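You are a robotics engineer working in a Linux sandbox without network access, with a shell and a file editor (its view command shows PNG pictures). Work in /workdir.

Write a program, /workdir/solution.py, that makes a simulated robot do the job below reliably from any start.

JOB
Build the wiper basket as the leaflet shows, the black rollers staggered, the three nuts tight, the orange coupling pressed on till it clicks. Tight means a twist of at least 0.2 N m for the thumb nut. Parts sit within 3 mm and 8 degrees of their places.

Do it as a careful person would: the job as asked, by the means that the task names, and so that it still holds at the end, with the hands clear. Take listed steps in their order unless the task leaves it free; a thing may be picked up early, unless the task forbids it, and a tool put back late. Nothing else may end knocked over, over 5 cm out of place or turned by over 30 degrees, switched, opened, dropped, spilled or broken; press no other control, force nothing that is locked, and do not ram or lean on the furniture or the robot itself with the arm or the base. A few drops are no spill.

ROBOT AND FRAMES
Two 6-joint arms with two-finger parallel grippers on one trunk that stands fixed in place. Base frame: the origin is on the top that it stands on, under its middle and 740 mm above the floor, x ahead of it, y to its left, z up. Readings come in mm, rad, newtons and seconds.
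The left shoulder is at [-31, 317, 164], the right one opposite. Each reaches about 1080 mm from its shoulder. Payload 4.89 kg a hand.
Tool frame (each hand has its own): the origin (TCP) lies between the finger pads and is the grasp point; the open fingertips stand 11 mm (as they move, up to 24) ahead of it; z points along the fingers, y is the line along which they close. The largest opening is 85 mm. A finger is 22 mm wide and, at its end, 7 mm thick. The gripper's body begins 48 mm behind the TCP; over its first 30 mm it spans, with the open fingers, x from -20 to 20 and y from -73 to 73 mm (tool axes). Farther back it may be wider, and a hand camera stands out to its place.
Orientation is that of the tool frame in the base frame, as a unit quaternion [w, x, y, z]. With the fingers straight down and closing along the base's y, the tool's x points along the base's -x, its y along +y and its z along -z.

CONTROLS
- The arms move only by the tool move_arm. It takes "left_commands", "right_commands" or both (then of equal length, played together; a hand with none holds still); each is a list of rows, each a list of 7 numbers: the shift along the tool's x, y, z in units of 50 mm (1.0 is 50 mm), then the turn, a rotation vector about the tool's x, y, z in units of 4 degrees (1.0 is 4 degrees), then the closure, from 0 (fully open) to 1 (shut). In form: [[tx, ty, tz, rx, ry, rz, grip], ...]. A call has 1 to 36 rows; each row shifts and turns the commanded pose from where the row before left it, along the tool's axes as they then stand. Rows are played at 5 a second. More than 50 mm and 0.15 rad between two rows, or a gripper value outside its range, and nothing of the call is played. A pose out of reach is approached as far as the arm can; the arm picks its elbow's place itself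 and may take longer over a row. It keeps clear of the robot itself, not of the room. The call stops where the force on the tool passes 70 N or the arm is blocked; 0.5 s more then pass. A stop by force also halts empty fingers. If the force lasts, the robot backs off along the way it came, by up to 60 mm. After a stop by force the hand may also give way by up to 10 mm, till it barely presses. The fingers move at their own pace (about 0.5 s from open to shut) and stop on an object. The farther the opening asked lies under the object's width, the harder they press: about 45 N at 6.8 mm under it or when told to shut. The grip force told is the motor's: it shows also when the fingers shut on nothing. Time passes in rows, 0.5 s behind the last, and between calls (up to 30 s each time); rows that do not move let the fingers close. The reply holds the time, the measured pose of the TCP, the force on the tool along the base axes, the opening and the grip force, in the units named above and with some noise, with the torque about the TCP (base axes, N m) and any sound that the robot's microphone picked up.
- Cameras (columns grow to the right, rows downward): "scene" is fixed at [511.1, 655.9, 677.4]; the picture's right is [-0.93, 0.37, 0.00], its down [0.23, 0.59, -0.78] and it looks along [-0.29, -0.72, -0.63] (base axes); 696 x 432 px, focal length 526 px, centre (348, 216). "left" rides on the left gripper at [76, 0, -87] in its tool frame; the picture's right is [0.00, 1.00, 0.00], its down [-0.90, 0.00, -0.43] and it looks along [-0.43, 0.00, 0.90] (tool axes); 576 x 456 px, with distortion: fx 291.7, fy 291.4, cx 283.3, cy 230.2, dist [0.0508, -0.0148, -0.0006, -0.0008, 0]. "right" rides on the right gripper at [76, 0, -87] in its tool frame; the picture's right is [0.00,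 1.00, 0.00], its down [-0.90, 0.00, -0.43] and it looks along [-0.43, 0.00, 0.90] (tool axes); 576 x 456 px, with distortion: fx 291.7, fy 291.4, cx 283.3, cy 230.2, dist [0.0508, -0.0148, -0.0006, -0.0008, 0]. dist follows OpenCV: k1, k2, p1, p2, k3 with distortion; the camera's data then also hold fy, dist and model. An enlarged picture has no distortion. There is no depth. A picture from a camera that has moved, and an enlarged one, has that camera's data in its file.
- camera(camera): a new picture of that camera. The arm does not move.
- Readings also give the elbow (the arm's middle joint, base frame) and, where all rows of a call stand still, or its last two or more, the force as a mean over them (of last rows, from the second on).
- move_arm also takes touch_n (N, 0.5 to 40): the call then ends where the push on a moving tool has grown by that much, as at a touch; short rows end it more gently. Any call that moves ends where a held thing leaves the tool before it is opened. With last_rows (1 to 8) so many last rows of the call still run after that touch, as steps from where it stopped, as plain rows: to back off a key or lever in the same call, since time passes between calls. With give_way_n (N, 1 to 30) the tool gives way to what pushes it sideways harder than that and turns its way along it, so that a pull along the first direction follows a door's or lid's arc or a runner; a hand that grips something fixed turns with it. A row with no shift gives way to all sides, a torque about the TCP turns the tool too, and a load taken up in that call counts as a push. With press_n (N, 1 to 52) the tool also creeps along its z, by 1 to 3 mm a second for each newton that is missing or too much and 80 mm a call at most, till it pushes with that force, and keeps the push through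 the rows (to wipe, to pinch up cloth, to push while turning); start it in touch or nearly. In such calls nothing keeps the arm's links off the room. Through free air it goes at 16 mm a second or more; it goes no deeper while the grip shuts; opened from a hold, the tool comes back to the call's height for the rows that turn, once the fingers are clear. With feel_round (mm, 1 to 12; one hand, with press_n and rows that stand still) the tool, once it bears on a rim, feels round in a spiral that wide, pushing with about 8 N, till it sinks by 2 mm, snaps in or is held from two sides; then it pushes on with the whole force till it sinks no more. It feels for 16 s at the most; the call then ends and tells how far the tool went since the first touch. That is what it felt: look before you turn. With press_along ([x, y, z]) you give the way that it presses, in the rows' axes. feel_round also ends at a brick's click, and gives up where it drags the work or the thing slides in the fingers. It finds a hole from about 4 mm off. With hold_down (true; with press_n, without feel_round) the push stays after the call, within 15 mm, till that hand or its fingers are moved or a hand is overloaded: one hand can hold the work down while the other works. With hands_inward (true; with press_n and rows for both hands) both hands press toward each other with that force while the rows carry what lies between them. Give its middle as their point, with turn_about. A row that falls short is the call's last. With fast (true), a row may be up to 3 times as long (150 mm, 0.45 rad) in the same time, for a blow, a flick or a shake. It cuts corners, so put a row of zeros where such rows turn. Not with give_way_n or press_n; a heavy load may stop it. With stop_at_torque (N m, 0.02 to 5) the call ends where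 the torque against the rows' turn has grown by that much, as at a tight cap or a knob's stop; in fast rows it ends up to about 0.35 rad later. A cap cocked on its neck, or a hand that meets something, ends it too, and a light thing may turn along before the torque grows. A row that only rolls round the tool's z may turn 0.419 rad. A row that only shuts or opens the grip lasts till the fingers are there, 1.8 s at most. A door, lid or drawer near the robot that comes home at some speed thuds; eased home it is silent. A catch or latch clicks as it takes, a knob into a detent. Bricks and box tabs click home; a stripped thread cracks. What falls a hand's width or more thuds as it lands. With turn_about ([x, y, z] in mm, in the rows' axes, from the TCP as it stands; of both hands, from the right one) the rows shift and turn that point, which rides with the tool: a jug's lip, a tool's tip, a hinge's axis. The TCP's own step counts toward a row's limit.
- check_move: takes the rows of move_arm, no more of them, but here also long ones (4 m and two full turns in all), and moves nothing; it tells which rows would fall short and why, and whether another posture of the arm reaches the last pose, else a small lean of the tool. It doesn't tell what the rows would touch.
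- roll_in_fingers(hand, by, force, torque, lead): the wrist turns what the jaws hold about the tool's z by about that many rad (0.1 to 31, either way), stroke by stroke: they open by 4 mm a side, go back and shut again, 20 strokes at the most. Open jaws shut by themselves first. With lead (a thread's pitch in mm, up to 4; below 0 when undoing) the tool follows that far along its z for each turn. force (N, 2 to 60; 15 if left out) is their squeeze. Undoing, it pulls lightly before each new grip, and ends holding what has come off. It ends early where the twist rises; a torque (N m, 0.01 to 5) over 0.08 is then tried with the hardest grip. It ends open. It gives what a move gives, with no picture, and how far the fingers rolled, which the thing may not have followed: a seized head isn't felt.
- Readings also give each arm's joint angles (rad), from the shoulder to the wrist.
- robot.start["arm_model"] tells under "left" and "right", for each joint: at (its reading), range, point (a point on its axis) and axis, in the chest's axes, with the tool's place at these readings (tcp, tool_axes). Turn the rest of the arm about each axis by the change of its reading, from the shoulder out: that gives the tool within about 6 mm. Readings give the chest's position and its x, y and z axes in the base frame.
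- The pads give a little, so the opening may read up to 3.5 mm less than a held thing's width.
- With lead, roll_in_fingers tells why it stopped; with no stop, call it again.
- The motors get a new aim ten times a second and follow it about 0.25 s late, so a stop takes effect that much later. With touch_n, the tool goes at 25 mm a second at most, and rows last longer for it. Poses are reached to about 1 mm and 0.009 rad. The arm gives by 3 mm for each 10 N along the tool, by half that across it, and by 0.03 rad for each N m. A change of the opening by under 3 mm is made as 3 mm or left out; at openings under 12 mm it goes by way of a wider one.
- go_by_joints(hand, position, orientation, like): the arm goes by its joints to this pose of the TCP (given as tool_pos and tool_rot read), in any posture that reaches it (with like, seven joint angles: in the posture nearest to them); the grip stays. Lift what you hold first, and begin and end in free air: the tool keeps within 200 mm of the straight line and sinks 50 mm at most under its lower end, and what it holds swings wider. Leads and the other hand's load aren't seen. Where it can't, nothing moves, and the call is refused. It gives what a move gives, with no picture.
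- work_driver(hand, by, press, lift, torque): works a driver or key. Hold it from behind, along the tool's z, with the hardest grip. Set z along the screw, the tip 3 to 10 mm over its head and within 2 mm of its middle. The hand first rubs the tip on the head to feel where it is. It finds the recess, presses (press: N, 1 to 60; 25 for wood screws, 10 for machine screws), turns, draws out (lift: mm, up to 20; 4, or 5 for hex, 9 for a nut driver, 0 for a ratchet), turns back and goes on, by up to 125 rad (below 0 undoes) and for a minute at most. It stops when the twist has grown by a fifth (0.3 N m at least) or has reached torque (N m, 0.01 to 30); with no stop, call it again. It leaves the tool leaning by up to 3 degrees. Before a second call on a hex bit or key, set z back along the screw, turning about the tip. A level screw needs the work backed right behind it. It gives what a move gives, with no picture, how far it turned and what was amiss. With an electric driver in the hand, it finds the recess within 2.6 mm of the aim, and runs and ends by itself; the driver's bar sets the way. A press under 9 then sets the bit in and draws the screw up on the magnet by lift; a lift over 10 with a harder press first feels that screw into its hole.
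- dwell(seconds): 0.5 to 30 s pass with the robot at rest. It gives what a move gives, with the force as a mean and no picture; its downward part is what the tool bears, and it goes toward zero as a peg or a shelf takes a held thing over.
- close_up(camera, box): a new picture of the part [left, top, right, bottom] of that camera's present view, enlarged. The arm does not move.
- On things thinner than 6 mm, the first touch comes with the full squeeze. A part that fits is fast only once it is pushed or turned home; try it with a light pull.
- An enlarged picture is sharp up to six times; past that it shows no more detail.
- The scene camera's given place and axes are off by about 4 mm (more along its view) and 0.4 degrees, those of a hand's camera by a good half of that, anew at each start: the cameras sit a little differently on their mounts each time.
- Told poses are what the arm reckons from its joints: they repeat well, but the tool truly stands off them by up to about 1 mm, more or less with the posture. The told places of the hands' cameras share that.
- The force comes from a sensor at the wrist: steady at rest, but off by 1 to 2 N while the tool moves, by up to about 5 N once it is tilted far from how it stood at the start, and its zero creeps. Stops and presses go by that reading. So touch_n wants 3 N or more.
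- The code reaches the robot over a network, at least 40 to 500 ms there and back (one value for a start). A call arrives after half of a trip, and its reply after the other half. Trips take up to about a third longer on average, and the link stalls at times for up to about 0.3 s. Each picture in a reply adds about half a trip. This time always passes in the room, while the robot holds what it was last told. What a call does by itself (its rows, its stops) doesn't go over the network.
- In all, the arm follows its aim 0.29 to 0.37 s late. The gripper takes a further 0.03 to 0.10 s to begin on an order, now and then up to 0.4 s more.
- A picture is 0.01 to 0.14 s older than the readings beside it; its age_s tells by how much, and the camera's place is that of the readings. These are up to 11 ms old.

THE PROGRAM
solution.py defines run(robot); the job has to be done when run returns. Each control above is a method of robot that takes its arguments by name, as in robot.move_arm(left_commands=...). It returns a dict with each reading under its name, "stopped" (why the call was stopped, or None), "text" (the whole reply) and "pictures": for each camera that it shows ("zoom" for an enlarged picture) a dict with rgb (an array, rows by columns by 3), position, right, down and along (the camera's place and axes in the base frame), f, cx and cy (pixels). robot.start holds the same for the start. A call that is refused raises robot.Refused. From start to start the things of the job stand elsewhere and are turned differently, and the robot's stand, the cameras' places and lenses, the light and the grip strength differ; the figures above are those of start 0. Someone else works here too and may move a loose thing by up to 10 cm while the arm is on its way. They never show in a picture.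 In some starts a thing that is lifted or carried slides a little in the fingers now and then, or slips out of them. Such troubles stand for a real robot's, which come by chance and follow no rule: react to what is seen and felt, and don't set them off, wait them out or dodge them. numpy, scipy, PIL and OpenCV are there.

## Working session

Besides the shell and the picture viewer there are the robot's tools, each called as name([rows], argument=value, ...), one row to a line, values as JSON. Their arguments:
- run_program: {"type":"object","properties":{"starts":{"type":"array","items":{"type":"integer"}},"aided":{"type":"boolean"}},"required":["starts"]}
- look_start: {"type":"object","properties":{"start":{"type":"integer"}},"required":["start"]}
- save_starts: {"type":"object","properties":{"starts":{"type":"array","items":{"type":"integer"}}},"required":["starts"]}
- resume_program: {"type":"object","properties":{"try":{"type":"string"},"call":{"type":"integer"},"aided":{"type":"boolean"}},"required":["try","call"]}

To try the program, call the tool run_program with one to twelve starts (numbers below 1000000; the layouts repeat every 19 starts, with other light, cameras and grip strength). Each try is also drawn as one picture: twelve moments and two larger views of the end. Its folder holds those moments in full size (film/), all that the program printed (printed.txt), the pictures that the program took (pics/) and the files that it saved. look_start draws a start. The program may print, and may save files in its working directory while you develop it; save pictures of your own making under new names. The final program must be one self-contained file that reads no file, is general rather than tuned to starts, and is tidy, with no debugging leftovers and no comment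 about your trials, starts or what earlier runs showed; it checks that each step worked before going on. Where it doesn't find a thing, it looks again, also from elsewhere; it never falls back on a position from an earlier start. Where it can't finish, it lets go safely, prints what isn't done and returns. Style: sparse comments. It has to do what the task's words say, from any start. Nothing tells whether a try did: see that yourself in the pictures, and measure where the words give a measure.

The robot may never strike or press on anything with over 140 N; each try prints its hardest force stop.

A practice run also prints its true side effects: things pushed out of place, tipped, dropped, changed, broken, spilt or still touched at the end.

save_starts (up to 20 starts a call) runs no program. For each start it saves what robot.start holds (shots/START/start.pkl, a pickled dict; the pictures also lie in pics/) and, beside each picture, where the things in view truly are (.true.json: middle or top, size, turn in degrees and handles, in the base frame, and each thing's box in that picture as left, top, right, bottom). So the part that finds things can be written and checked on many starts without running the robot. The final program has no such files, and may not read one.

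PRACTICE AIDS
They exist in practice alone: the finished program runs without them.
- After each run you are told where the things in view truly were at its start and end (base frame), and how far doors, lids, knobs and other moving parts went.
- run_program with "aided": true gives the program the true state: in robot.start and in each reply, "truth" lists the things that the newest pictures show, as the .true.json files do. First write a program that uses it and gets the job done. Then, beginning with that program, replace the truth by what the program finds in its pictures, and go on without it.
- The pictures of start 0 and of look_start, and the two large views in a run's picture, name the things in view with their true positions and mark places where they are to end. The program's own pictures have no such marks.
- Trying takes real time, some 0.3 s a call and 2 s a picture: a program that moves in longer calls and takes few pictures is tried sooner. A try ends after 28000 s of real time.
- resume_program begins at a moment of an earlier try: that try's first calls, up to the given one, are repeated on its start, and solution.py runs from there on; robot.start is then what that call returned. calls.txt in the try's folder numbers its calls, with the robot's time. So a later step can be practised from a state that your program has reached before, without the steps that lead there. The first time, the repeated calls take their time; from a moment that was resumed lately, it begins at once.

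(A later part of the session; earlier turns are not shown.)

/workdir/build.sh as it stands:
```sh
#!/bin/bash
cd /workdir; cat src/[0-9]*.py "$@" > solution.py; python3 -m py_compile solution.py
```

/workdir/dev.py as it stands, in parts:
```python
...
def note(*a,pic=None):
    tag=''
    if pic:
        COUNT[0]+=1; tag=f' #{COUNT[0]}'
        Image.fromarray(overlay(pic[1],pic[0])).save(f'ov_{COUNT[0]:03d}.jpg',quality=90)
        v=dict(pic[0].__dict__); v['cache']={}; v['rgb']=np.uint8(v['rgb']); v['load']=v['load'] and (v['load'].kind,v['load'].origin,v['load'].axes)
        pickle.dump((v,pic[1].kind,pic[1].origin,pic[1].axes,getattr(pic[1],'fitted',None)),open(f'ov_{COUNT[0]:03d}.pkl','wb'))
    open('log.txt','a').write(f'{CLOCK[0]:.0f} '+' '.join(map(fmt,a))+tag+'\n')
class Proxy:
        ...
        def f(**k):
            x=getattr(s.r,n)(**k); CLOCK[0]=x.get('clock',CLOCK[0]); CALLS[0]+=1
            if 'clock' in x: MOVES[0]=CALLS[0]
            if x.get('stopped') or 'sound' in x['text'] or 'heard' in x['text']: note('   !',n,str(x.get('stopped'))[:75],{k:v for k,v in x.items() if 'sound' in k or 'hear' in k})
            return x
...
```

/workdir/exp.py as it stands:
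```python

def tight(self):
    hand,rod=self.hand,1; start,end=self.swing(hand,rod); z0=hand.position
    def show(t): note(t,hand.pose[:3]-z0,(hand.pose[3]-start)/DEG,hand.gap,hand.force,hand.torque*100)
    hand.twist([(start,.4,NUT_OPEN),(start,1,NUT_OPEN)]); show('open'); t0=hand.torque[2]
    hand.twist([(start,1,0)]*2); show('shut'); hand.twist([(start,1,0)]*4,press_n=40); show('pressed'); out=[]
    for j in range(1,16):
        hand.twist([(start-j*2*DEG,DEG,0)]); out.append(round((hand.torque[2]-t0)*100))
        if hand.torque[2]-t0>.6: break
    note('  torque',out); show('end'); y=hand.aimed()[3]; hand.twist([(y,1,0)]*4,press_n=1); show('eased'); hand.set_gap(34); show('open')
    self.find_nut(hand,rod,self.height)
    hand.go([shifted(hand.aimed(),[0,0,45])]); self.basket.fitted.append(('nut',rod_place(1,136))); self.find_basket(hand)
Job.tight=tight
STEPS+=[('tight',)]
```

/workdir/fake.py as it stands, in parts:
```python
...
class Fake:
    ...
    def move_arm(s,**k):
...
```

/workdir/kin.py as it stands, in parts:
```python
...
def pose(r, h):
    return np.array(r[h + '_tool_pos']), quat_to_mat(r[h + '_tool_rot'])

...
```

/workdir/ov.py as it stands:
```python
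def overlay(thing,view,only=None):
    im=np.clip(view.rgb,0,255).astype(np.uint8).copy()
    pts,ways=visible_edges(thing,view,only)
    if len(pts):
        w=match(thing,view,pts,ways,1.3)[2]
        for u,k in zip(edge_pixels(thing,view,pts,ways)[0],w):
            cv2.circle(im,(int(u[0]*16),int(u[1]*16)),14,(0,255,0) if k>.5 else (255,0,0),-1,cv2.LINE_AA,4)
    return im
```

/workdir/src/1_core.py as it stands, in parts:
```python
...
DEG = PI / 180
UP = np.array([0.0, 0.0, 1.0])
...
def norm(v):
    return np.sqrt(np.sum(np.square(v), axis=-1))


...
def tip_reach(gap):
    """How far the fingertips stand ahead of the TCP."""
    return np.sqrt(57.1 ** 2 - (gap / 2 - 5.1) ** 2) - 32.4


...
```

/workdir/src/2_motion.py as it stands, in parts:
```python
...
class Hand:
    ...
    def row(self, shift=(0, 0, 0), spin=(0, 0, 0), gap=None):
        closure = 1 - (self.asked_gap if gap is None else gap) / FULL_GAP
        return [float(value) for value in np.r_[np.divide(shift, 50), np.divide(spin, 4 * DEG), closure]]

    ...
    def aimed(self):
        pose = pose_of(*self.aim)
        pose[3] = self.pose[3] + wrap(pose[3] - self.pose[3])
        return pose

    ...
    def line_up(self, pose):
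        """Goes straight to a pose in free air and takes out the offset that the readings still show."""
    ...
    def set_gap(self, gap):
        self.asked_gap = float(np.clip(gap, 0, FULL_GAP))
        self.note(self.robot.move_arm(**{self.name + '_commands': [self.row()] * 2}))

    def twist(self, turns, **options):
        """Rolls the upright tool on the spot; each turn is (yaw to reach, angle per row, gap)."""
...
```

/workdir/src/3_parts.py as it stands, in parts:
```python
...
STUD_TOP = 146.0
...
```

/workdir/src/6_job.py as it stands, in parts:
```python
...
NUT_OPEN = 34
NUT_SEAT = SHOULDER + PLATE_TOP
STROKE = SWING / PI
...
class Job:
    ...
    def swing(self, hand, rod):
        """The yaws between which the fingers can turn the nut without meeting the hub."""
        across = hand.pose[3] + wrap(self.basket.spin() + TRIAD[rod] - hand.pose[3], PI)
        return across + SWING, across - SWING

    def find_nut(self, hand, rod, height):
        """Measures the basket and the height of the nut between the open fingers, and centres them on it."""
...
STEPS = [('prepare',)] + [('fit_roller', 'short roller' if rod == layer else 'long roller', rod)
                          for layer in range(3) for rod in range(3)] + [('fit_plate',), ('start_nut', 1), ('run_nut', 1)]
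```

```bash
cd /workdir && cat src/6_job.py
```

```text
# ---------------------------------------------------------------- the job

# How a standing part is taken: its width there, the height of the grip's middle, how far the fingertips
# reach past that, and the height that they have to stay above.
GRIP = {'long roller': (26, 35, 10, 0), 'short roller': (26, 16, 9, 0), 'nut': (26.5, 10.5, 6, 0),
        'coupling': (25, 14, 8, 0), 'plate': (22, 19, 9, PLATE_TOP)}
YAWS = np.arange(-180, 180, 10) * DEG
TILTS = np.array([0, -12, 12, -22, 22, -30, 30, -38, 38]) * DEG
CLEAR = 16
SWING = 42 * DEG
NUT_OPEN = 34
NUT_SEAT = SHOULDER + PLATE_TOP
STROKE = SWING / PI
ALL_WAYS = np.diag([3, 3, 3, 0.01, 0.01, 0.05])


def rod_place(rod, height):
    return ROD_CIRCLE * heading(TRIAD[rod]) + height * UP


def grasp_poses(thing, yaws, tilts):
    width, height, bite, floor = GRIP[thing.kind]
    poses = np.c_[np.zeros((len(yaws), 3)), yaws, tilts]
    height = np.maximum(height, floor + 2.5 + bite * np.cos(tilts) + 11 * np.abs(np.sin(tilts)))
    poses[:, :3] = thing.origin + np.outer(height, UP) - (tip_reach(width) - bite) * tool_axes(poses)[..., 2]
    return poses


def backed_off(poses, distance):
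    poses = np.array(poses, float)
    poses[..., :3] -= np.asarray(distance)[..., None] * tool_axes(poses)[..., 2]
    return poses


def carrying(held, place, yaws):
    """Tool poses that hold the part upright with its underside at the place."""
    yaws = np.asarray(yaws, float)
    poses = np.zeros(yaws.shape + (5,))
    poses[..., 3], poses[..., 4] = yaws, np.arctan2(-held.axes[0, 2], -held.axes[2, 2])
    poses[..., :3] = place - tool_axes(poses) @ held.origin
    return poses


class Job:
    def __init__(self, robot):
        self.robot = robot
        self.room = Room()
        self.hands = [Hand(robot, name, self.room) for name in SIDE]
        self.basket = None

    # ------------------------------------------------------------ looking

    def survey(self):
        for hand in sorted(self.hands, key=lambda hand: -abs(hand.pose[1])):
            hand.park()
        views = [View(self.robot.camera(camera='scene')['pictures']['scene'], blockers=self.room.blockers())]
        for hand in self.hands:
            s = hand.side
            for pose in ([175, 110 * s, 340, -s * PI / 2, 5 * DEG], [150, -20 * s, 340, s * PI / 2, -25 * DEG]):
                hand.travel(pose)
                views.append(hand.look())
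            hand.park()
        return views

    def prepare(self):
        views = self.survey()
        self.room.leaflet = find_leaflet(views)
        things = find_things(views, KIT, [])
        self.room.things = [thing for thing in things if thing.kind != 'frame']
        self.basket = self.room.basket = Basket(next(thing.origin for thing in things if thing.kind == 'frame'))
        for hand in sorted(self.hands, key=lambda hand: hand.side * self.side_of('nut'), reverse=True):
            self.calibrate(hand)
        front = self.room.leaflet[2] + PI
        self.basket.axes = turn((front + wrap(self.basket.spin() - front, 2 * PI / 3)) * UP)

    def side_of(self, kind):
        return np.sign(sum(thing.origin[1] for thing in self.room.things if thing.kind == kind))

    def calibrate(self, hand):
        """Finds how the camera truly sits on the hand, from views of the frame at several turns of the wrist."""
        self.room.other(hand).park()
        basket, sightings = self.basket, []
        poses = np.array([[*basket.origin[:2], 185, yaw, 0] for yaw in YAWS])
        poses = poses[self.room.slack(hand, poses) > 6]
        poses = poses[np.argsort(Posture(hand.side, poses).roll)]
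        poses = poses[np.round(np.linspace(0.08, 0.92, 4) * (len(poses) - 1)).astype(int)]
        for pose in poses:
            hand.travel(pose)
            view = hand.look(basket.bounds(6))
            basket.level()
            measure(basket, view, spin=not sightings)
            refine(basket, view, ALL_WAYS, reach=2.0)
            if refine(basket, view, ALL_WAYS) > 0.6:
                sightings.append((view, basket.pairs))
        basket.level()

        def misfits(x):
            for view, _ in sightings:
                view.remount(x[:6])
            origin, axes = nudged(basket, np.r_[x[6:8], 0, 0, 0, x[8]])
            return 0.2 * np.concatenate([misfit(origin, axes, view, *pairs) for view, pairs in sightings])

        x = least_squares(misfits, [3, 3, 3, 0.004, 0.004, 0.004, 5, 5, 0.05], 3)
        hand.mount = x[:6]
        basket.origin, basket.axes = nudged(basket, np.r_[x[6:8], 0, 0, 0, x[8]])
        note('mount', hand.name, len(sightings), x[:3], 5 * np.std(misfits(x)), basket.origin, basket.spin() / DEG)

    def find_basket(self, hand, points=None, before_it=None):
        basket = self.basket
        before = basket.at(140), basket.spin()
        basket.level()
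        view = hand.look(basket.bounds(5) if points is None else np.array(points))
        view.load = view.load or before_it
        measure(basket, view, 6)
        fit = refine(basket, view, ALL_WAYS)
        note(' basket', fit, basket.at(140) - before[0], (basket.spin() - before[1]) / DEG, basket.axes[:2, 2] / DEG, pic=(view, basket))
        if fit < 0.45:
            raise Trouble('the frame is not where it was')
        view.load = None
        return view

    def find_held(self, hand):
        held = hand.held.moved(hand.position, hand.axes)
        view = hand.look(held.bounds(4))
        view.load = None
        x, y, z = hand.axes.T
        ways = [np.r_[3 * x, 0, 0, 0], np.r_[3 * z, 0, 0, 0], np.r_[y, 0, 0, 0], np.r_[0, 0, 0, 0.05 * y]]
        if held.kind == 'plate':
            ways += [np.r_[0, 0, 0, 0.05 * held.axes[:, 2]], np.r_[0, 0, 0, 0.01 * np.cross(y, held.axes[:, 2])]]
        fit = refine(held, view, np.array(ways), reach=1.5)
        held = held.within(hand.position, hand.axes)
        note(' held', fit, held.middle() - hand.held.middle(), (held.axes[:, 2] - hand.held.axes[:, 2]) / DEG, pic=(view, held.moved(hand.position, hand.axes)))
        hand.held = held

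    # ------------------------------------------------------------ picking

    def grips(self, hand, thing, yaws, tilts):
        """For each way of taking the thing: the grasp, the pose that points the fingers at it, and the slack."""
        grasps = grasp_poses(thing, yaws, tilts)
        lean = np.cos(tilts)
        hovers = backed_off(grasps, np.maximum((64 - grasps[:, 2]) / lean + 24, 45))
        slack = self.room.slack(hand, np.linspace(grasps, hovers, 3), GRIP[thing.kind][0] + CLEAR, skip=thing)
        return grasps, hovers, slack.min(0)

    def best_grips(self, hand, thing, suits):
        """The best few safe ways of taking the thing that suit what follows, as (yaw, tilt)."""
        grasps, hovers, slack = self.grips(hand, thing, *(a.ravel() for a in np.meshgrid(YAWS, TILTS)))
        sight = chain(thing.middle(), hovers[:, :3] + tool_axes(hovers) @ CAMERA_AT, 10, 12)[:, 1:]
        hidden = gap_to_posts(sight, MAST_POSTS + self.basket.posts()) < 0
        cost = hand.effort(hovers, slack) + 50 * np.abs(grasps[:, 4]) + 25 * hidden
        verdicts, chosen = {}, []
        for grasp in grasps[[i for i in np.argsort(cost) if slack[i] > 1]]:
            key = tuple(grasp[3 if thing.kind == 'plate' else 4:])
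            if key not in verdicts:
                verdicts[key] = suits(hand, thing.within(grasp[:3], tool_axes(grasp)))
            if verdicts[key]:
                chosen.append(grasp[3:])
            if len(chosen) == 12 or chosen and len(verdicts) > 5:
                break
        return np.array(chosen)

    def hands_for(self, thing):
        return sorted(self.hands, key=lambda hand: -hand.side * (thing.origin[1] + 70 * self.side_of(thing.kind)))

    def choose(self, kind, suits):
        things = sorted((t for t in self.room.things if t.kind == kind), key=lambda t: norm(t.origin - self.basket.origin))
        for test in (suits, lambda hand, held: True):
            for thing in things:
                for hand in self.hands_for(thing):
                    ways = self.best_grips(hand, thing, test)
                    if len(ways):
                        return hand, thing, ways
        raise NoWay(f'no {kind} is in reach')

    def pick(self, hand, thing, ways):
        room = self.room
        room.other(hand).park()
        hand.asked_gap = GRIP[thing.kind][0] + CLEAR
        _, hovers, slack = self.grips(hand, thing, *ways.T)
        i = hand.travel_to_best(hovers, slack, 100 * np.arange(len(ways)))
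        note('hover', hand.name, thing.kind, thing.origin[:2], ways[i] / DEG, slack[i])
        view = hand.look(thing.bounds(12))
        before = thing.origin
        fit = measure(thing, view, spin=thing.kind == 'plate')
        note(' seen', fit, thing.origin - before, pic=(view, thing))
        if fit < 0.4:
            raise Trouble('not there')
        grasp, hover, slack = (a[0] for a in self.grips(hand, thing, *ways[i, :, None]))
        grasp, hover = hand.near(grasp), hand.near(hover)
        hand.line_up(hover + 0.3 * (grasp - hover))
        if hand.follow([grasp], pace=6, touch_n=7):
            raise Trouble('touched')
        hand.set_gap(0)
        note(' gap', hand.gap, hand.force, hand.position - grasp[:3])
        room.things.remove(thing)
        hand.held = thing.within(hand.position, hand.axes)
        hand.held.origin[1] = 0
        hand.go([hover])

    def set_aside(self, hand, suits):
        """Stands the held part on a free spot from which it can be taken in a way that suits."""
        room, kind = self.room, hand.held.kind
        spots = grid(140, 331, -240, 241, 20.0).reshape(-1, 3)
        posts = MAST_POSTS + [post for thing in room.things + [self.basket] for post in thing.posts()]
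        free = gap_to_posts(np.c_[spots + 2 * UP, np.full(len(spots), RADIUS[kind])][:, None], posts)
        cost = norm(spots - self.basket.origin - [60, 0, 0]) + 0.3 * norm(spots - hand.position) + 6 * np.maximum(65 - free, 0)
        for spot in spots[[i for i in np.argsort(cost) if free[i] > 30]][:40]:
            paths = np.array([carrying(hand.held, spot + z * UP, YAWS) for z in (60, 30, 0)])
            slack = room.slack(hand, paths, hand.gap + CLEAR).min(0)
            if slack.max() > 4 and any(len(self.best_grips(h, Thing(kind, spot), suits)) for h in self.hands):
                break
        else:
            raise NoWay(f'there is no free spot for the {kind}')
        yaw = YAWS[hand.travel_to_best(paths[0], slack)]
        note('aside', spot, yaw / DEG)
        self.find_held(hand)
        above, low, down = (hand.near(carrying(hand.held, spot + z * UP, yaw)) for z in (60, 6, -3))
        if hand.follow([low], pace=6, touch_n=7):
            raise Trouble('touched')
        hand.follow([down], pace=1, touch_n=3)
        thing = hand.held.moved(hand.position, hand.axes)
        note(' down', thing.origin - spot, hand.force)
        room.things.append(Thing(kind, thing.origin * [1, 1, 0], turn(np.arctan2(*thing.axes[1::-1, 0]) * UP)))
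        hand.held = None
        hand.set_gap(hand.gap + CLEAR)
        hand.go([above])

    def fetch(self, kind, options):
        """Takes a part and brings it to where it can be fitted from; gives the hand and the yaw for that."""
        def suits(hand, held):
            return options(hand, held)[1].max() > 1

        for _ in range(3):
            hand, thing, ways = self.choose(kind, suits)
            self.pick(hand, thing, ways)
            poses, slack, cost = options(hand, hand.held)
            if slack.max() > 0:
                i = hand.travel_to_best(poses, slack, cost)
                note('ready', hand.pose[3:] / DEG, slack[i])
                self.find_held(hand)
                self.find_basket(hand)
                return hand
            self.set_aside(hand, suits)
        raise NoWay(f'the {kind} cannot be brought to its place')

    def on_rod(self, held, rod, height, yaws):
        return carrying(held, self.basket.placed(held.kind, rod_place(rod, height)).origin, yaws)

    # ------------------------------------------------------------ rollers

    def roller_depths(self, hand, held, rod, seat, yaws):
        """For each yaw, how far down the rod the hand can take the roller, and the slack above the rod."""
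        heights = np.linspace(STUD_TOP + 18, seat + 1, 20)
        paths = np.array([self.on_rod(held, rod, z, yaws) for z in heights])
        slack = np.minimum(*(self.room.slack(hand, paths, 26 + more) for more in (0, 12)))
        slack = np.minimum.accumulate(slack)
        return heights[np.maximum((slack > 1).sum(0) - 1, 0)], slack[0]

    def fit_roller(self, kind, rod):
        basket = self.basket
        place = rod_place(rod, RING_TOP)
        place[2] += sum(HEIGHT[k] for k, p in basket.fitted if norm((p - place)[:2]) < 1)

        def options(hand, held):
            lows, slack = self.roller_depths(hand, held, rod, place[2], YAWS)
            return self.on_rod(held, rod, STUD_TOP + 18, YAWS), np.where(lows < place[2] + 66, slack, -1), lows

        hand = self.fetch(kind, options)
        yaw = hand.aimed()[3]
        low = self.roller_depths(hand, hand.held, rod, place[2], [yaw])[0][0]
        top, entry, down = (self.on_rod(hand.held, rod, z, yaw) for z in (STUD_TOP + 18, STUD_TOP + 5, low))
        hand.line_up(entry)
        note(' entry', hand.pose[:3] - entry[:3], hand.force, 'fall', low - place[2])
        stopped = hand.follow([down], pace=5, touch_n=12)
        note(' down', hand.pose[:3] - down[:3], hand.force)
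        if stopped:
            raise Trouble('stuck')
        hand.held = None
        hand.set_gap(hand.gap + 12)
        hand.go([top])
        basket.fitted.append((kind, place))
        self.find_basket(hand)

    # ------------------------------------------------------------ plate

    def plate_yaws(self, held):
        """The three yaws at which the held plate's holes match the rods."""
        hole = tool_axes(carrying(held, np.zeros(3), 0.0)) @ held.axes[:, 0]
        return self.basket.spin() - np.arctan2(hole[1], hole[0]) + TRIAD

    def fit_plate(self):
        basket, room = self.basket, self.room

        def options(hand, held):
            yaws = self.plate_yaws(held)
            looks, above, down = (carrying(held, basket.at(z), yaws) for z in (STUD_TOP + 25, STUD_TOP + 25, SHOULDER))
            looks[:, :3] -= 75 * heading(yaws)
            slack = room.slack(hand, [looks, above], 22, held.spheres()).min(0)
            return looks, np.minimum(slack, room.slack(hand, down, 22 + CLEAR)), 0

        hand = self.fetch('plate', options)
        yaw = hand.pose[3] + wrap(self.plate_yaws(hand.held)[0] - hand.pose[3], 2 * PI / 3)

        def at(z):
            return carrying(hand.held, basket.at(z), yaw)

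        top = at(STUD_TOP + 25)
        hand.go([top])
        hand.line_up(at(STUD_TOP + 4))
        note(' entry', hand.pose[:3] - at(STUD_TOP + 4)[:3], hand.force)
        hand.follow([at(SHOULDER - 3)], pace=1.6, touch_n=7)
        note(' down', hand.pose[:3] - at(SHOULDER)[:3], hand.force, hand.torque)
        if hand.pose[2] - at(SHOULDER)[2] > 2.5:
            raise Trouble('stuck')
        hand.held = None
        hand.set_gap(hand.gap + CLEAR)
        hand.go([top])
        basket.fitted.append(('plate', SHOULDER * UP))
        self.find_basket(hand)

    # ------------------------------------------------------------ nuts

    def start_nut(self, rod):
        def options(hand, held):
            yaws = self.basket.spin() + TRIAD[rod] + np.array([0, PI])
            sweep = self.on_rod(held, rod, SHOULDER + PLATE_TOP, yaws + np.linspace(-SWING, SWING, 5)[:, None])
            slack = self.room.slack(hand, sweep, 34, skip=self.basket).min(0)
            steady = np.abs(np.diff(Posture(hand.side, sweep.reshape(-1, 5)).roll.reshape(5, 2), axis=0)).max(0) < 1
            upright = abs(sweep[0, 0, 4]) < 2 * DEG
            return self.on_rod(held, rod, STUD_TOP + 22, yaws + SWING), np.where(steady & upright, slack, -1), 0

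        hand = self.fetch('nut', options)
        yaw = hand.pose[3] + wrap(self.basket.spin() + TRIAD[rod] + SWING - hand.pose[3], PI)
        entry, top, down = (self.on_rod(hand.held, rod, STUD_TOP + z, yaw) for z in (3, 0, -8))
        hand.line_up(entry)
        note(' entry', hand.pose[:3] - entry[:3], hand.force, hand.held.origin)
        hand.follow([down], pace=1, touch_n=4)
        note(' touch', hand.pose[:3] - top[:3], hand.force, hand.torque)
        self.z0 = top; self.hand = hand

    def swing(self, hand, rod):
        """The yaws between which the fingers can turn the nut without meeting the hub."""
        across = hand.pose[3] + wrap(self.basket.spin() + TRIAD[rod] - hand.pose[3], PI)
        return across + SWING, across - SWING

    def find_nut(self, hand, rod, height):
        """Measures the basket and the height of the nut between the open fingers, and centres them on it."""
        basket = self.basket
        nut = basket.placed('nut', rod_place(rod, height))
        view = self.find_basket(hand, [*basket.placed('plate', SHOULDER * UP).bounds()[:12], *nut.bounds(3)], nut)
        nut = basket.placed('nut', rod_place(rod, height))
        search(nut, view, np.outer(np.arange(-3, 3, 0.25), UP))
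        fit = refine(nut, view, np.array([np.r_[UP, 0, 0, 0]]))
        height = nut.within(basket.origin, basket.axes).origin[2]
        note('  nut', fit, height, nut.origin[:2] - hand.position[:2])
        if fit < 0.45:
            raise Trouble('the nut is not on its stud')
        hand.line_up(np.r_[nut.origin + (tip_reach(26) + 5) * UP, hand.aimed()[3], 0])
        return height

    def run_nut(self, rod):
        hand = self.hand
        start, end = self.swing(hand, rod)
        hand.twist([(start, 1, 0)] * 3 + [(end, 7 * DEG, 0)] + [(end, 1, 0)] * 2, press_n=5)
        note(' turned', hand.position - self.z0[:3], hand.force)
        hand.held = None
        hand.set_gap(NUT_OPEN)
        height = STUD_TOP - 3.7
        for _ in range(20):
            height = self.find_nut(hand, rod, height)
            count = min(int((height - NUT_SEAT - 0.55) / STROKE), 3)
            if count < 1:
                break
            start, end = self.swing(hand, rod)
            stroke = [(start, 0.4, NUT_OPEN), (start, 1, NUT_OPEN), (start, 1, 0), (end, 0.4, 0), (end, 1, 0), (end, 1, NUT_OPEN)]
            if hand.twist(stroke * count):
                hand.set_gap(NUT_OPEN)
            height -= count * STROKE
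        for _ in range(10):
            start, end = self.swing(hand, rod)
            hand.twist([(start, 0.4, NUT_OPEN), (start, 1, NUT_OPEN), (start, 1, 0), (start, 1, 0)])
            stopped = hand.twist([(end, 5 * DEG, 0), (end, 1, 0)], stop_at_torque=0.12)
            note(' slow', (hand.pose[3] - start) / DEG, hand.torque * 100, hand.force)
            hand.set_gap(NUT_OPEN)
            height = self.find_nut(hand, rod, height)
            if stopped:
                break
        self.height = height


STEPS = [('prepare',)] + [('fit_roller', 'short roller' if rod == layer else 'long roller', rod)
                          for layer in range(3) for rod in range(3)] + [('fit_plate',), ('start_nut', 1), ('run_nut', 1)]
```

```bash
cd /workdir && ls runs | tr '\n' ' '; grep -l roll_in runs/*/calls.txt; for r in runs/015* runs/017* runs/019*; do echo == $r; cut -c1-170 $r/log.txt | tail -32; done
```

```text
002_start1 003_start2 004_start2 005_start2 006_start2 007_start0 007_start1 007_start11 007_start13 007_start14 007_start16 007_start3 007_start5 008_start11 008_start2 008_start3 009_start2 010_start2 011_start2 012_start2 013_start1 013_start11 013_start2 013_start3 014_start2 015_start2 016_start2 017_start2 018_start2 019_start2 == runs/015_start2
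467    ! move_arm stopped in row 9 (right hand): the force on the tool changed by as much as  {}
467  touch [0.3 -0.7 -3.1] [-0.6 -1.7 0.5] [0.1 -0.1 -0.0]
467  held 0.74 [-0.2 0.1 0.6] [0.0 -0.0 -0.0] #4
467 === step 12 last move call 11
469 press [0.3 -0.7 -3.1] -0.11 26.80 [-0.5 -4.6 3.0] [4.0 -6.0 -2.0]
473 turned [-1.1 -0.7 -3.8] -84.03 26.80 [-3.7 -2.9 2.8] [16.0 -2.0 6.0]
473  held 0.79 [0.5 0.1 -1.0] [-0.2 0.0 0.0] #5
475 rest [-1.1 -0.7 -3.8] -84.03 26.80 [-3.7 -2.8 3.0] [14.0 -4.0 6.0]
477 open [-1.1 -0.7 -3.9] -84.03 33.50 [-0.4 -1.4 -0.3] [18.0 -9.0 2.0]
477   nut at 0.79 [-1.7 -0.7 142.6] [-0.0 0.2] #6
480 Traceback (most recent call last):
  File "solution.py", line 1213, in run
    getattr(job,name)(*a)
    ~~~~~~~~~~~~~~~~~^^^^
  File "solution.py", line 1248, in strokes
    hand.roll([21,21,21,21,0]); hand.set_gap(24); show(' shut')
                                ~~~~~~~~~~~~^^^^
  File "solution.py", line 334, in set_gap
    return self.play([self.aimed()] * 2)
           ~~~~~~~~~^^^^^^^^^^^^^^^^^^^^
  File "solution.py", line 276, in play
    self.note(self.robot.move_arm(**{self.name + '_commands': self.rows(poses)}, **options))
              ~~~~~~~~~~~~~~~~~~~^^^^^^^^^^^^^^^^^^^^^^^^^^^^^^^^^^^^^^^^^^^^^^^^^^^^^^^^^^
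  File "solution.py", line 1190, in f
    x=getattr(s.r,n)(**k); CLOCK[0]=x.get('clock',CLOCK[0]); CALLS[0]+=1
    return self._answer()
           ~~~~~~~~~~~~^^
Refused: row 1 steps farther than a row can; nothing moved

== runs/017_start2
555  ran [-0.4 -0.8 -3.1] -84.35 34.50 [-0.5 -1.5 -1.2] [22.0 -6.0 0.0]
555   nut at 0.74 [-0.1 1.0 140.8] [-0.2 0.4] [-0.6 -0.3]
572  ran [-0.5 -0.9 -5.3] -84.09 34.50 [0.1 -1.1 -1.2] [15.0 3.0 1.0]
572   nut at 0.77 [-0.4 1.5 139.8] [-0.2 0.5] [-0.4 -0.7]
589  ran [-1.0 -1.9 -5.3] -84.09 34.10 [0.3 -1.6 -1.5] [21.0 8.0 -1.0]
589   nut at 0.75 [-0.4 2.3 138.8] [-0.5 0.6] [-0.1 -0.5]
608  ran [-1.6 -2.7 -6.8] -84.09 34.10 [-0.3 -1.6 -1.2] [25.0 -2.0 -1.0]
608   nut at 0.77 [0.1 3.2 138.0] [-0.1 0.4] [-0.3 -0.4]
625  ran [-2.0 -3.8 -7.7] -84.09 34.10 [-0.3 -1.6 -1.0] [25.0 -4.0 2.0]
625   nut at 0.76 [0.1 4.2 137.1] [-0.1 0.5] [-0.1 -0.3]
634    ! move_arm stopped in row 23 (right hand): the held thing left the tool; the commanded {}
634  ran [-1.9 -3.7 -7.9] -83.68 25.20 [-0.5 -2.3 -1.2] [28.0 -2.0 8.0]
634   nut at 0.20 [-2.2 0.2 137.7] [-6.0 7.1] [3.1 2.8]
644  ran [1.8 -0.2 -8.1] -83.84 33.50 [-0.8 -1.6 -1.4] [24.0 0.0 0.0]
644   nut at 0.29 [0.8 -2.9 133.4] [2.6 -3.7] [-2.5 3.1]
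647 === step 13 last move call 38
650 shut [-0.9 2.6 -11.5] 0.52 26.00 [1.6 -4.2 -0.5] [24.0 -15.0 9.0]
669   torque [15, 17, 15, 11, 19, 13, 11, 12, 14, 11, 10, 5, 5, 10]
669 end [-0.9 3.7 -12.4] -83.27 26.00 [0.7 0.5 -1.3] [35.0 5.0 19.0]
670   nut at 0.26 [-0.8 -3.6 133.0] [-6.1 -9.2] [2.5 0.4]
673  basket 0.19 [3.0 7.6 -4.2] -1.27 [0.1 -0.3] #1
673 FAILED Traceback (most recent call last):
  File "solution.py", line 1314, in run
    getattr(job,name)(*a)
    ~~~~~~~~~~~~~~~~~^^^^
  File "solution.py", line 1349, in strokes
    hand.go([shifted(hand.aimed(),[0,0,45])]); self.basket.fitted.append(('nut',rod_place(1,136))); self.find_basket(hand)
                                                                                                    ~~~~~~~~~~~~~~~~^^^^^^
  File "solution.py", line 1043, in find_basket
    raise Trouble('the frame is not where it was')
<run_path>.Trouble: the frame is not where it was

== runs/019_start2
518  basket 0.80 [-0.1 -0.7 0.2] 0.43 [-0.4 -0.0] #1
518   nut 0.75 142.84 [-0.4 -0.4]
533  basket 0.80 [0.1 -0.8 0.3] -0.61 [-0.4 -0.1] #2
533   nut 0.73 142.39 [-0.9 -1.0]
549  basket 0.83 [-0.1 -1.7 -0.1] -1.94 [-0.4 -0.3] #3
549   nut 0.71 141.92 [-0.8 -1.7]
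564  basket 0.83 [0.1 -0.9 -0.1] -1.07 [-0.4 -0.3] #4
564   nut 0.69 141.26 [-0.6 -1.2]
579  basket 0.84 [-0.2 -1.2 -0.0] -1.18 [-0.4 -0.3] #5
579   nut 0.68 140.67 [-0.9 -1.3]
593  basket 0.83 [0.2 -1.0 0.2] -1.07 [-0.4 -0.3] #6
593   nut 0.67 140.02 [-0.8 -1.3]
607  basket 0.83 [-0.3 -0.6 0.1] -1.11 [-0.5 -0.4] #7
607   nut 0.70 139.51 [-1.1 -1.1]
621  basket 0.81 [-0.1 -1.2 -0.2] -1.10 [-0.4 -0.4] #8
621   nut 0.70 138.84 [-0.9 -1.3]
635  basket 0.81 [-0.1 -1.2 0.2] -1.15 [-0.4 -0.3] #9
635   nut 0.71 137.82 [-1.1 -1.2]
648    ! move_arm stopped in row 34 (right hand): the held thing left the tool; the commanded {}
650  basket 0.19 [2.8 -0.3 -0.2] -1.33 [0.9 0.7] #10
650 FAILED Traceback (most recent call last):
  File "solution.py", line 1381, in run
    getattr(job,name)(*a)
    ~~~~~~~~~~~~~~~~~^^^^
  File "solution.py", line 1312, in run_nut
    height = self.find_nut(hand, rod, height)
  File "solution.py", line 1292, in find_nut
    view = self.find_basket(hand, [*basket.placed('plate', SHOULDER * UP).bounds()[:12], *nut.bounds(3)], nut)
  File "solution.py", line 1060, in find_basket
    raise Trouble('the frame is not where it was')
<run_path>.Trouble: the frame is not where it was
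```

```bash
cd /workdir && python3 - <<'E'
s=open('src/6_job.py').read()
a=s.index("        hand.line_up(np.r_[nut.origin + (tip_reach(26) + 5) * UP")
b=s.index("STEPS = [")
s=s[:a]+'''        aim = hand.aimed()
        if norm(nut.origin[:2] - hand.position[:2]) > 2.5:
            aim[:2] = nut.origin[:2]
        hand.line_up(np.r_[aim[:2], nut.origin[2] + tip_reach(26) + 5, aim[3], 0])
        return height

    def run_nut(self, rod):
        hand = self.hand
        start, end = self.swing(hand, rod)
        hand.twist([(start, 1, 0)] * 3 + [(end, 7 * DEG, 0)] + [(end, 1, 0)] * 2, press_n=5)
        note(' turned', hand.position - self.z0[:3], hand.force)
        hand.held = None
        hand.set_gap(NUT_OPEN)
        height = STUD_TOP - 3.7
        for _ in range(20):
            height = self.find_nut(hand, rod, height)
            count = min(int((height - NUT_SEAT - 2.0) / STROKE), 6)
            if count < 1:
                break
            start, end = self.swing(hand, rod)
            stroke = [(start, 0.4, NUT_OPEN), (start, 1, NUT_OPEN), (start, 1, 0), (end, 0.4, 0), (end, 1, 0), (end, 1, NUT_OPEN)]
            for n in (count // 2, count - count // 2):
                if n and hand.twist(stroke * n):
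                    hand.set_gap(NUT_OPEN)
            height -= count * STROKE
        for _ in range(14):
            start, end = self.swing(hand, rod)
            hand.twist([(start, 0.4, NUT_OPEN), (start, 1, NUT_OPEN), (start, 1, 0), (start, 1, 0)])
            t0 = hand.torque[2]
            stopped = hand.twist([(end, 4 * DEG, 0), (end, 1, 0)], stop_at_torque=0.12)
            note(' slow', (hand.pose[3] - start) / DEG, t0 * 100, hand.torque * 100, hand.force)
            hand.set_gap(NUT_OPEN)
            height = self.find_nut(hand, rod, height)
            if stopped:
                break
        self.height = height


'''+s[b:]
open('src/6_job.py','w').write(s)
E
./build.sh dev.py exp.py; cat resume.txt
```

```text
runs/016_start2/ck_12.pkl
```

resume_program(try="runs/016_start2", call=214)

```text
start 2: the program ran to its end; ended at 738 s after 84 calls; force stops 0; side effects: none; picture: runs/020_start2/film.png
truly, at the start (base frame, mm): wiper frame middle [208.0, 20.0, 73.0], turned -108.0 degrees; long roller middle [314.0, 300.0, 23.0], turned -93.0 degrees; long roller middle [295.0, 171.0, 23.0], turned -68.0 degrees; long roller middle [216.0, 171.0, 23.0], turned -79.0 degrees; short roller middle [39.0, 268.0, 13.0], turned -110.0 degrees; long roller middle [15.0, 161.0, 23.0], turned -102.0 degrees; long roller middle [152.0, 179.0, 23.0], turned -104.0 degrees; short roller middle [96.0, 53.0, 13.0], turned -85.0 degrees; top plate middle [212.0, -176.0, 20.0], turned -86.0 degrees; thumb nut middle [100.0, -44.0, 8.0], turned -106.0 degrees; thumb nut middle [125.0, -174.0, 8.0], turned -80.0 degrees; thumb nut middle [66.0, -288.0, 8.0], turned -125.0 degrees; drive coupling middle [237.0, -309.0, 16.0], turned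 -114.0 degrees; leaflet middle [452.0, 27.0, 133.0], turned -90.0 degrees
truly, at the end (base frame, mm): wiper frame middle [210.0, 15.0, 73.0], turned -112.0 degrees; short roller middle [215.0, -21.0, 72.0], turned -105.0 degrees; long roller middle [177.0, 28.0, 107.0], turned -97.0 degrees; long roller middle [177.0, 28.0, 62.0], turned -73.0 degrees; long roller middle [215.0, -21.0, 37.0], turned -75.0 degrees; long roller middle [215.0, -21.0, 107.0], turned -105.0 degrees; long roller middle [239.0, 36.0, 37.0], turned -111.0 degrees; short roller middle [177.0, 28.0, 27.0], turned -102.0 degrees; top plate middle [210.0, 15.0, 151.0], turned -112.0 degrees; thumb nut middle [215.0, -21.0, 144.0], turned -91.0 degrees; thumb nut middle [125.0, -174.0, 8.0], turned -80.0 degrees; thumb nut middle [66.0, -288.0, 8.0], turned -125.0 degrees; drive coupling middle [237.0, -309.0, 16.0], turned -114.0 degrees; leaflet middle [452.0, 27.0, 133.0], turned -90.0 degrees
```

```bash
cd /workdir && cut -c1-200 runs/020_start2/log.txt; cat runs/020_start2/printed.txt | tail -5 | cut -c1-300
```

```text
0 === step 12 last move call 0
516  turned [-0.3 -0.3 -3.6] [-0.7 -2.7 4.5]
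518  basket 0.80 [-0.1 -0.7 0.2] 0.43 [-0.4 -0.0] #1
518   nut 0.75 142.84 [-0.4 -0.4]
544  basket 0.80 [0.4 -0.6 0.3] -0.18 [-0.4 -0.1] #2
544   nut 0.74 141.65 [-0.8 -0.9]
569  basket 0.80 [0.4 -0.8 -0.0] -0.21 [-0.3 -0.1] #3
569   nut 0.76 140.02 [-0.7 -1.7]
596  basket 0.75 [-0.1 -2.1 0.4] -2.38 [-0.3 0.0] #4
596   nut 0.79 137.95 [-1.0 -4.0]
608  slow -84.01 4.00 [29.0 11.0 0.0] [0.6 -2.2 -1.0]
610  basket 0.74 [-0.1 -0.8 -0.3] -1.00 [-0.3 0.2] #5
610   nut 0.80 137.75 [0.0 -0.6]
623  slow -83.88 1.00 [17.0 -2.0 3.0] [-3.9 -2.5 -0.4]
625  basket 0.74 [-0.3 -0.4 0.1] 0.48 [-0.3 0.1] #6
625   nut 0.77 137.61 [-1.4 -0.4]
638  slow -84.00 3.00 [21.0 3.0 1.0] [0.8 -1.9 -1.6]
639  basket 0.75 [0.3 -0.2 -0.2] -0.74 [-0.3 0.2] #7
639   nut 0.83 137.36 [-0.9 -1.4]
651  slow -84.44 2.00 [11.0 -3.0 3.0] [0.3 -4.9 -0.4]
654  basket 0.77 [0.3 0.1 0.0] 0.42 [-0.3 -0.0] #8
654   nut 0.75 137.18 [-0.4 -1.2]
666  slow -84.09 2.00 [23.0 2.0 3.0] [0.5 -2.2 -1.4]
667  basket 0.76 [-0.1 0.1 -0.1] -0.29 [-0.2 0.1] #9
667   nut 0.76 136.93 [0.1 -1.0]
680  slow -83.90 3.00 [31.0 5.0 3.0] [1.4 -5.7 -0.7]
682  basket 0.75 [0.5 -0.1 0.3] 0.33 [-0.3 -0.1] #10
682   nut 0.62 136.23 [-0.1 -1.3]
693    ! move_arm stopped in row 18 (right hand): the torque grew by the amount asked; the co {}
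693  slow -64.34 1.00 [25.0 -5.0 -10.0] [-0.8 -2.0 -1.1]
695  basket 0.71 [0.4 0.2 -0.4] 0.14 [-0.1 -0.3] #11
695   nut 0.52 136.57 [-0.2 -0.9]
700 === step 13 last move call 58
701 open [-0.2 0.0 -0.3] 0.28 34.10 [0.1 -2.1 -0.6] [29.0 2.0 1.0]
702 shut [-0.1 0.1 -0.1] 0.13 26.80 [0.9 -1.6 -0.5] [34.0 1.0 0.0]
704 pressed [0.1 0.1 -5.8] 0.02 26.80 [-4.0 -8.0 24.6] [25.0 -4.0 -3.0]
726   torque [32, 33, 30, 22, 20, 11, 13, 9, 7, 4, 34, 51, 36, 46, 56]
726 end [0.0 0.9 -6.1] -29.98 24.80 [-4.3 -5.4 29.4] [23.0 20.0 57.0]
728 eased [-0.1 0.8 -6.1] -30.72 24.80 [-0.9 -0.4 6.2] [22.0 20.0 16.0]
729 open [0.0 -0.5 -6.4] -30.97 34.10 [0.5 -1.6 0.1] [28.0 13.0 0.0]
729  basket 0.76 [0.7 -0.2 -0.0] -1.11 [-0.0 0.0] #12
729   nut 0.64 137.04 [0.6 -0.7]
737  basket 0.86 [-0.3 0.4 -0.4] -0.17 [-0.1 0.2] #13
```

```bash
cd /workdir && cat > exp.py <<'E'

def tight(self):
    hand,rod=self.hand,1; start,end=self.swing(hand,rod); z0=hand.position
    def truth():
        r=self.robot.close_up(camera='scene',box=[0,0,696,432]); T=r['truth']
        if not hasattr(self,'shown'): self.shown=1; note(str([t for t in T if 'nut' in t['name']][0])[:400])
        n=max((t for t in T if 'nut' in t['name']),key=lambda t:t['middle'][2]); f=[t for t in T if 'plate' in t['name']][0]
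        key=[k for k in n if 'turn' in k][0]
        return f"nut {n[key]} z{n['middle'][2]} plate {f[key]} {f['middle'][:2]}"
    def show(t,tr=True): note(t,hand.pose[:3]-z0,(hand.pose[3]-start)/DEG,hand.gap,hand.reply['right_gripper_force'],hand.force,hand.torque[2]*100,truth() if tr else '')
    hand.twist([(start,.4,NUT_OPEN),(start,1,NUT_OPEN)]); show('open')
    hand.twist([(start,1,0)]*3); show('shut')
    for j in range(1,7):
        hand.twist([(start-j*2*DEG,DEG,0)]+[(start-j*2*DEG,1,0)]*2); show('turn')
    p=hand.aimed()
    for j in range(1,8):
        hand.note(self.robot.move_arm(right_commands=[hand.row([0,0,1]),hand.row([0,0,1]),hand.row(),hand.row()])); show('down',False)
        if hand.force[2]>30 or hand.position[2]<z0[2]-3.5: break
    for i in range(12):
        hand.note(self.robot.move_arm(right_commands=[hand.row(spin=[0,0,DEG])]*2+[hand.row()]*2)); show('turn')
        if hand.torque[2]>.7: break
    hand.note(self.robot.move_arm(right_commands=[hand.row([0,0,-j*.5])]*4)); show('up')
    hand.set_gap(34); show('open')
Job.tight=tight
STEPS+=[('tight',)]
E
./build.sh dev.py exp.py; echo runs/020_start2/ck_13.pkl > resume.txt; sed -n '268,276p' runs/020_start2/calls.txt | cut -c1-150
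```

```text
268 693.1 s move_arm
269 694.6 s move_arm
270 694.9 s close_up
271 698.1 s move_arm
272 699.5 s move_arm
273 701.2 s move_arm
274 702.5 s move_arm
275 704.2 s move_arm
276 705.8 s move_arm
```

resume_program(try="runs/020_start2", call=272, aided=true)

```text
start 2: the program ran to its end; ended at 702 s after 2 calls; force stops 0; side effects: none; picture: runs/021_start2/film.png
truly, at the start (base frame, mm): wiper frame middle [208.0, 20.0, 73.0], turned -108.0 degrees; long roller middle [314.0, 300.0, 23.0], turned -93.0 degrees; long roller middle [295.0, 171.0, 23.0], turned -68.0 degrees; long roller middle [216.0, 171.0, 23.0], turned -79.0 degrees; short roller middle [39.0, 268.0, 13.0], turned -110.0 degrees; long roller middle [15.0, 161.0, 23.0], turned -102.0 degrees; long roller middle [152.0, 179.0, 23.0], turned -104.0 degrees; short roller middle [96.0, 53.0, 13.0], turned -85.0 degrees; top plate middle [212.0, -176.0, 20.0], turned -86.0 degrees; thumb nut middle [100.0, -44.0, 8.0], turned -106.0 degrees; thumb nut middle [125.0, -174.0, 8.0], turned -80.0 degrees; thumb nut middle [66.0, -288.0, 8.0], turned -125.0 degrees; drive coupling middle [237.0, -309.0, 16.0], turned -114.0 degrees; leaflet middle [452.0, 27.0, 133.0], turned -90.0 degrees
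truly, at the end (base frame, mm): wiper frame middle [210.0, 15.0, 73.0], turned -111.0 degrees; short roller middle [216.0, -21.0, 72.0], turned -104.0 degrees; long roller middle [176.0, 28.0, 107.0], turned -96.0 degrees; long roller middle [176.0, 28.0, 62.0], turned -72.0 degrees; long roller middle [216.0, -21.0, 37.0], turned -74.0 degrees; long roller middle [216.0, -21.0, 107.0], turned -104.0 degrees; long roller middle [238.0, 37.0, 82.0], turned -109.0 degrees; long roller middle [238.0, 37.0, 37.0], turned -111.0 degrees; short roller middle [176.0, 28.0, 27.0], turned -101.0 degrees; top plate middle [210.0, 15.0, 151.0], turned -111.0 degrees; thumb nut middle [215.0, -21.0, 144.0], turned -81.0 degrees; thumb nut middle [125.0, -174.0, 8.0], turned -80.0 degrees; thumb nut middle [66.0, -288.0, 8.0], turned -125.0 degrees; drive coupling middle [237.0, -309.0, 16.0], turned -114.0 degrees; leaflet middle [452.0, 27.0, 133.0], turned -90.0 degrees
 for t in T if 'nut' in t['name']),key=lambda t:t['middle'][2]); f=[t for t in T if 'plate' in t['name']][0]
                                                            ~^^^^^^^^^^
KeyError: 'middle'
```

```bash
cd /workdir && cut -c1-420 runs/021_start2/log.txt
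```

```text
0 === step 13 last move call 0
701 {'name': 'thumb nut', 'centre': [215.0, -21.0, 144.0], 'size': [27.0, 27.0, 16.0], 'yaw': -81.0, 'tilt': 0, 'foot_top_z': [136.0, 152.0]}
701 FAILED -z0,(hand.pose[3]-start)/DEG,hand.gap,hand.reply['right_gripper_force'],hand.force,hand.torque[2]*100,truth() if tr else '')
                                                                                                                                                   ~~~~~^^
  File "solution.py", line 1395, in truth
    n=max((t for t in T if 'nut' in t['name']),key=lambda t:t['middle'][2]); f=[t for t in T if 'plate' in t['name']][0]
  File "solution.py", line 1395, in <lambda>
    n=max((t for t in T if 'nut' in t['name']),key=lambda t:t['middle'][2]); f=[t for t in T if 'plate' in t['name']][0]
                                                            ~^^^^^^^^^^
KeyError: 'middle'
```

```bash
cd /workdir && sed -i "s/'middle'/'centre'/g; s/key=\[k for k in n if 'turn' in k\]\[0\]/key='yaw'/; /self.shown/d" exp.py && ./build.sh dev.py exp.py
```

```text
(no output)
```

resume_program(try="runs/020_start2", call=272, aided=true)

```text
start 2: the program ran to its end; ended at 758 s after 50 calls; force stops 0; side effects: none; picture: runs/022_start2/film.png
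truly, at the start (base frame, mm): wiper frame middle [208.0, 20.0, 73.0], turned -108.0 degrees; long roller middle [314.0, 300.0, 23.0], turned -93.0 degrees; long roller middle [295.0, 171.0, 23.0], turned -68.0 degrees; long roller middle [216.0, 171.0, 23.0], turned -79.0 degrees; short roller middle [39.0, 268.0, 13.0], turned -110.0 degrees; long roller middle [15.0, 161.0, 23.0], turned -102.0 degrees; long roller middle [152.0, 179.0, 23.0], turned -104.0 degrees; short roller middle [96.0, 53.0, 13.0], turned -85.0 degrees; top plate middle [212.0, -176.0, 20.0], turned -86.0 degrees; thumb nut middle [100.0, -44.0, 8.0], turned -106.0 degrees; thumb nut middle [125.0, -174.0, 8.0], turned -80.0 degrees; thumb nut middle [66.0, -288.0, 8.0], turned -125.0 degrees; drive coupling middle [237.0, -309.0, 16.0], turned -114.0 degrees; leaflet middle [452.0, 27.0, 133.0], turned -90.0 degrees
truly, at the end (base frame, mm): wiper frame middle [211.0, 11.0, 73.0], turned -115.0 degrees; short roller middle [215.0, -26.0, 72.0], turned -107.0 degrees; long roller middle [178.0, 25.0, 107.0], turned -100.0 degrees; long roller middle [179.0, 25.0, 62.0], turned -76.0 degrees; long roller middle [215.0, -26.0, 37.0], turned -78.0 degrees; long roller middle [215.0, -26.0, 107.0], turned -107.0 degrees; long roller middle [241.0, 31.0, 37.0], turned -114.0 degrees; short roller middle [178.0, 25.0, 27.0], turned -104.0 degrees; top plate middle [211.0, 11.0, 151.0], turned -114.0 degrees; thumb nut middle [215.0, -25.0, 144.0], turned -97.0 degrees; thumb nut middle [125.0, -174.0, 8.0], turned -80.0 degrees; thumb nut middle [66.0, -288.0, 8.0], turned -125.0 degrees; drive coupling middle [237.0, -309.0, 16.0], turned -114.0 degrees; leaflet middle [452.0, 27.0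, 133.0], turned -90.0 degrees
```

```bash
cd /workdir && cut -c1-220 runs/022_start2/log.txt
```

```text
0 === step 13 last move call 0
701 open [-0.1 -0.1 -0.3] 0.28 34.10 0.00 [0.1 -2.1 -0.6] 1.00 nut -81.0 z144.0 plate -111.0 [210.0, 15.0]
703 shut [0.0 0.0 -0.1] 0.13 26.80 41.10 [0.3 -1.4 -0.3] 1.00 nut -81.0 z144.0 plate -111.0 [210.0, 15.0]
705 turn [0.1 0.0 -0.1] -1.94 26.80 41.10 [0.0 -2.6 -0.7] 9.00 nut -83.0 z144.0 plate -111.0 [210.0, 15.0]
708 turn [0.1 0.0 -0.1] -4.15 26.80 40.80 [0.2 -2.4 -0.4] 11.00 nut -85.0 z144.0 plate -111.0 [210.0, 15.0]
710 turn [0.2 0.0 -0.1] -5.75 26.80 41.00 [0.7 -2.4 -1.0] 8.00 nut -87.0 z144.0 plate -111.0 [210.0, 15.0]
712 turn [0.2 0.0 -0.1] -8.00 26.80 40.10 [0.2 -2.3 -1.2] 14.00 nut -89.0 z144.0 plate -111.0 [210.0, 15.0]
714 turn [0.2 0.1 -0.1] -10.11 26.80 40.90 [0.0 -2.6 -1.0] 14.00 nut -91.0 z144.0 plate -111.0 [210.0, 15.0]
716 turn [0.2 0.1 -0.1] -12.01 26.80 40.70 [-0.0 -2.5 -0.9] 13.00 nut -92.0 z144.0 plate -111.0 [210.0, 15.0]
719 down [0.2 0.1 -0.1] -12.16 26.80 40.40 [-0.9 -3.8 4.3] 8.00 
720 down [0.2 0.2 -0.1] -12.16 26.80 40.60 [-1.8 -4.9 9.6] 6.00 
722 down [0.2 0.2 -0.1] -12.16 26.80 40.90 [-2.7 -6.1 14.8] 4.00 
724 down [0.1 0.2 -0.4] -12.41 26.80 41.20 [-3.6 -7.0 19.4] -5.00 
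726 down [0.2 0.4 -2.4] -12.41 26.80 40.50 [-4.1 -6.5 19.4] -6.00 
727 down [-0.1 0.3 -4.5] -12.41 26.80 40.70 [-4.1 -6.7 18.7] -4.00 
729 turn [-0.1 0.5 -5.3] -13.95 26.80 40.70 [-3.3 -6.0 18.2] -2.00 nut -91.0 z144.0 plate -111.0 [210.0, 15.0]
731 turn [-0.3 0.4 -5.9] -16.10 26.40 41.00 [-3.2 -6.3 16.9] 11.00 nut -91.0 z144.0 plate -111.0 [210.0, 15.0]
733 turn [-0.4 0.5 -5.8] -18.05 26.40 40.50 [-3.2 -2.9 14.4] 10.00 nut -91.0 z144.0 plate -111.0 [210.0, 15.0]
735 turn [-0.2 0.4 -5.8] -19.74 26.00 40.50 [-2.9 -5.7 14.8] 6.00 nut -91.0 z144.0 plate -111.0 [210.0, 15.0]
737 turn [-0.3 0.7 -5.8] -22.16 26.00 40.80 [-2.7 -4.8 14.8] 4.00 nut -91.0 z144.0 plate -111.0 [210.0, 15.0]
740 turn [-0.1 0.3 -5.8] -24.11 25.60 41.30 [-1.7 -2.5 15.1] -4.00 nut -91.0 z144.0 plate -111.0 [210.0, 15.0]
742 turn [-0.2 0.6 -5.8] -26.33 25.20 40.60 [-3.2 -4.7 15.1] -12.00 nut -91.0 z144.0 plate -111.0 [210.0, 15.0]
744 turn [-0.1 0.4 -5.8] -27.98 25.20 40.80 [-2.3 -1.7 15.3] 4.00 nut -91.0 z144.0 plate -111.0 [210.0, 15.0]
746 turn [-0.1 0.5 -5.8] -29.73 24.80 41.40 [-3.3 -2.5 14.0] 30.00 nut -91.0 z144.0 plate -111.0 [210.0, 15.0]
748 turn [-0.1 0.6 -5.8] -31.45 24.80 40.80 [-2.9 -2.2 14.6] 38.00 nut -92.0 z144.0 plate -111.0 [210.0, 15.0]
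750 turn [0.0 0.6 -5.8] -33.51 24.80 40.80 [-2.6 -1.9 14.4] 36.00 nut -94.0 z144.0 plate -112.0 [211.0, 15.0]
752 turn [-0.1 0.7 -5.8] -35.64 24.80 40.30 [-2.5 -1.9 13.7] 32.00 nut -96.0 z144.0 plate -113.0 [211.0, 15.0]
754 up [0.0 0.2 -4.0] -36.13 24.80 41.30 [-0.4 -1.5 -7.5] 0.00 nut -97.0 z146.0 plate -114.0 [211.0, 14.0]
757 open [0.0 -0.8 -4.2] -36.13 34.10 0.00 [-0.1 -3.6 -2.9] 1.00 nut -97.0 z144.0 plate -114.0 [211.0, 11.0]
```

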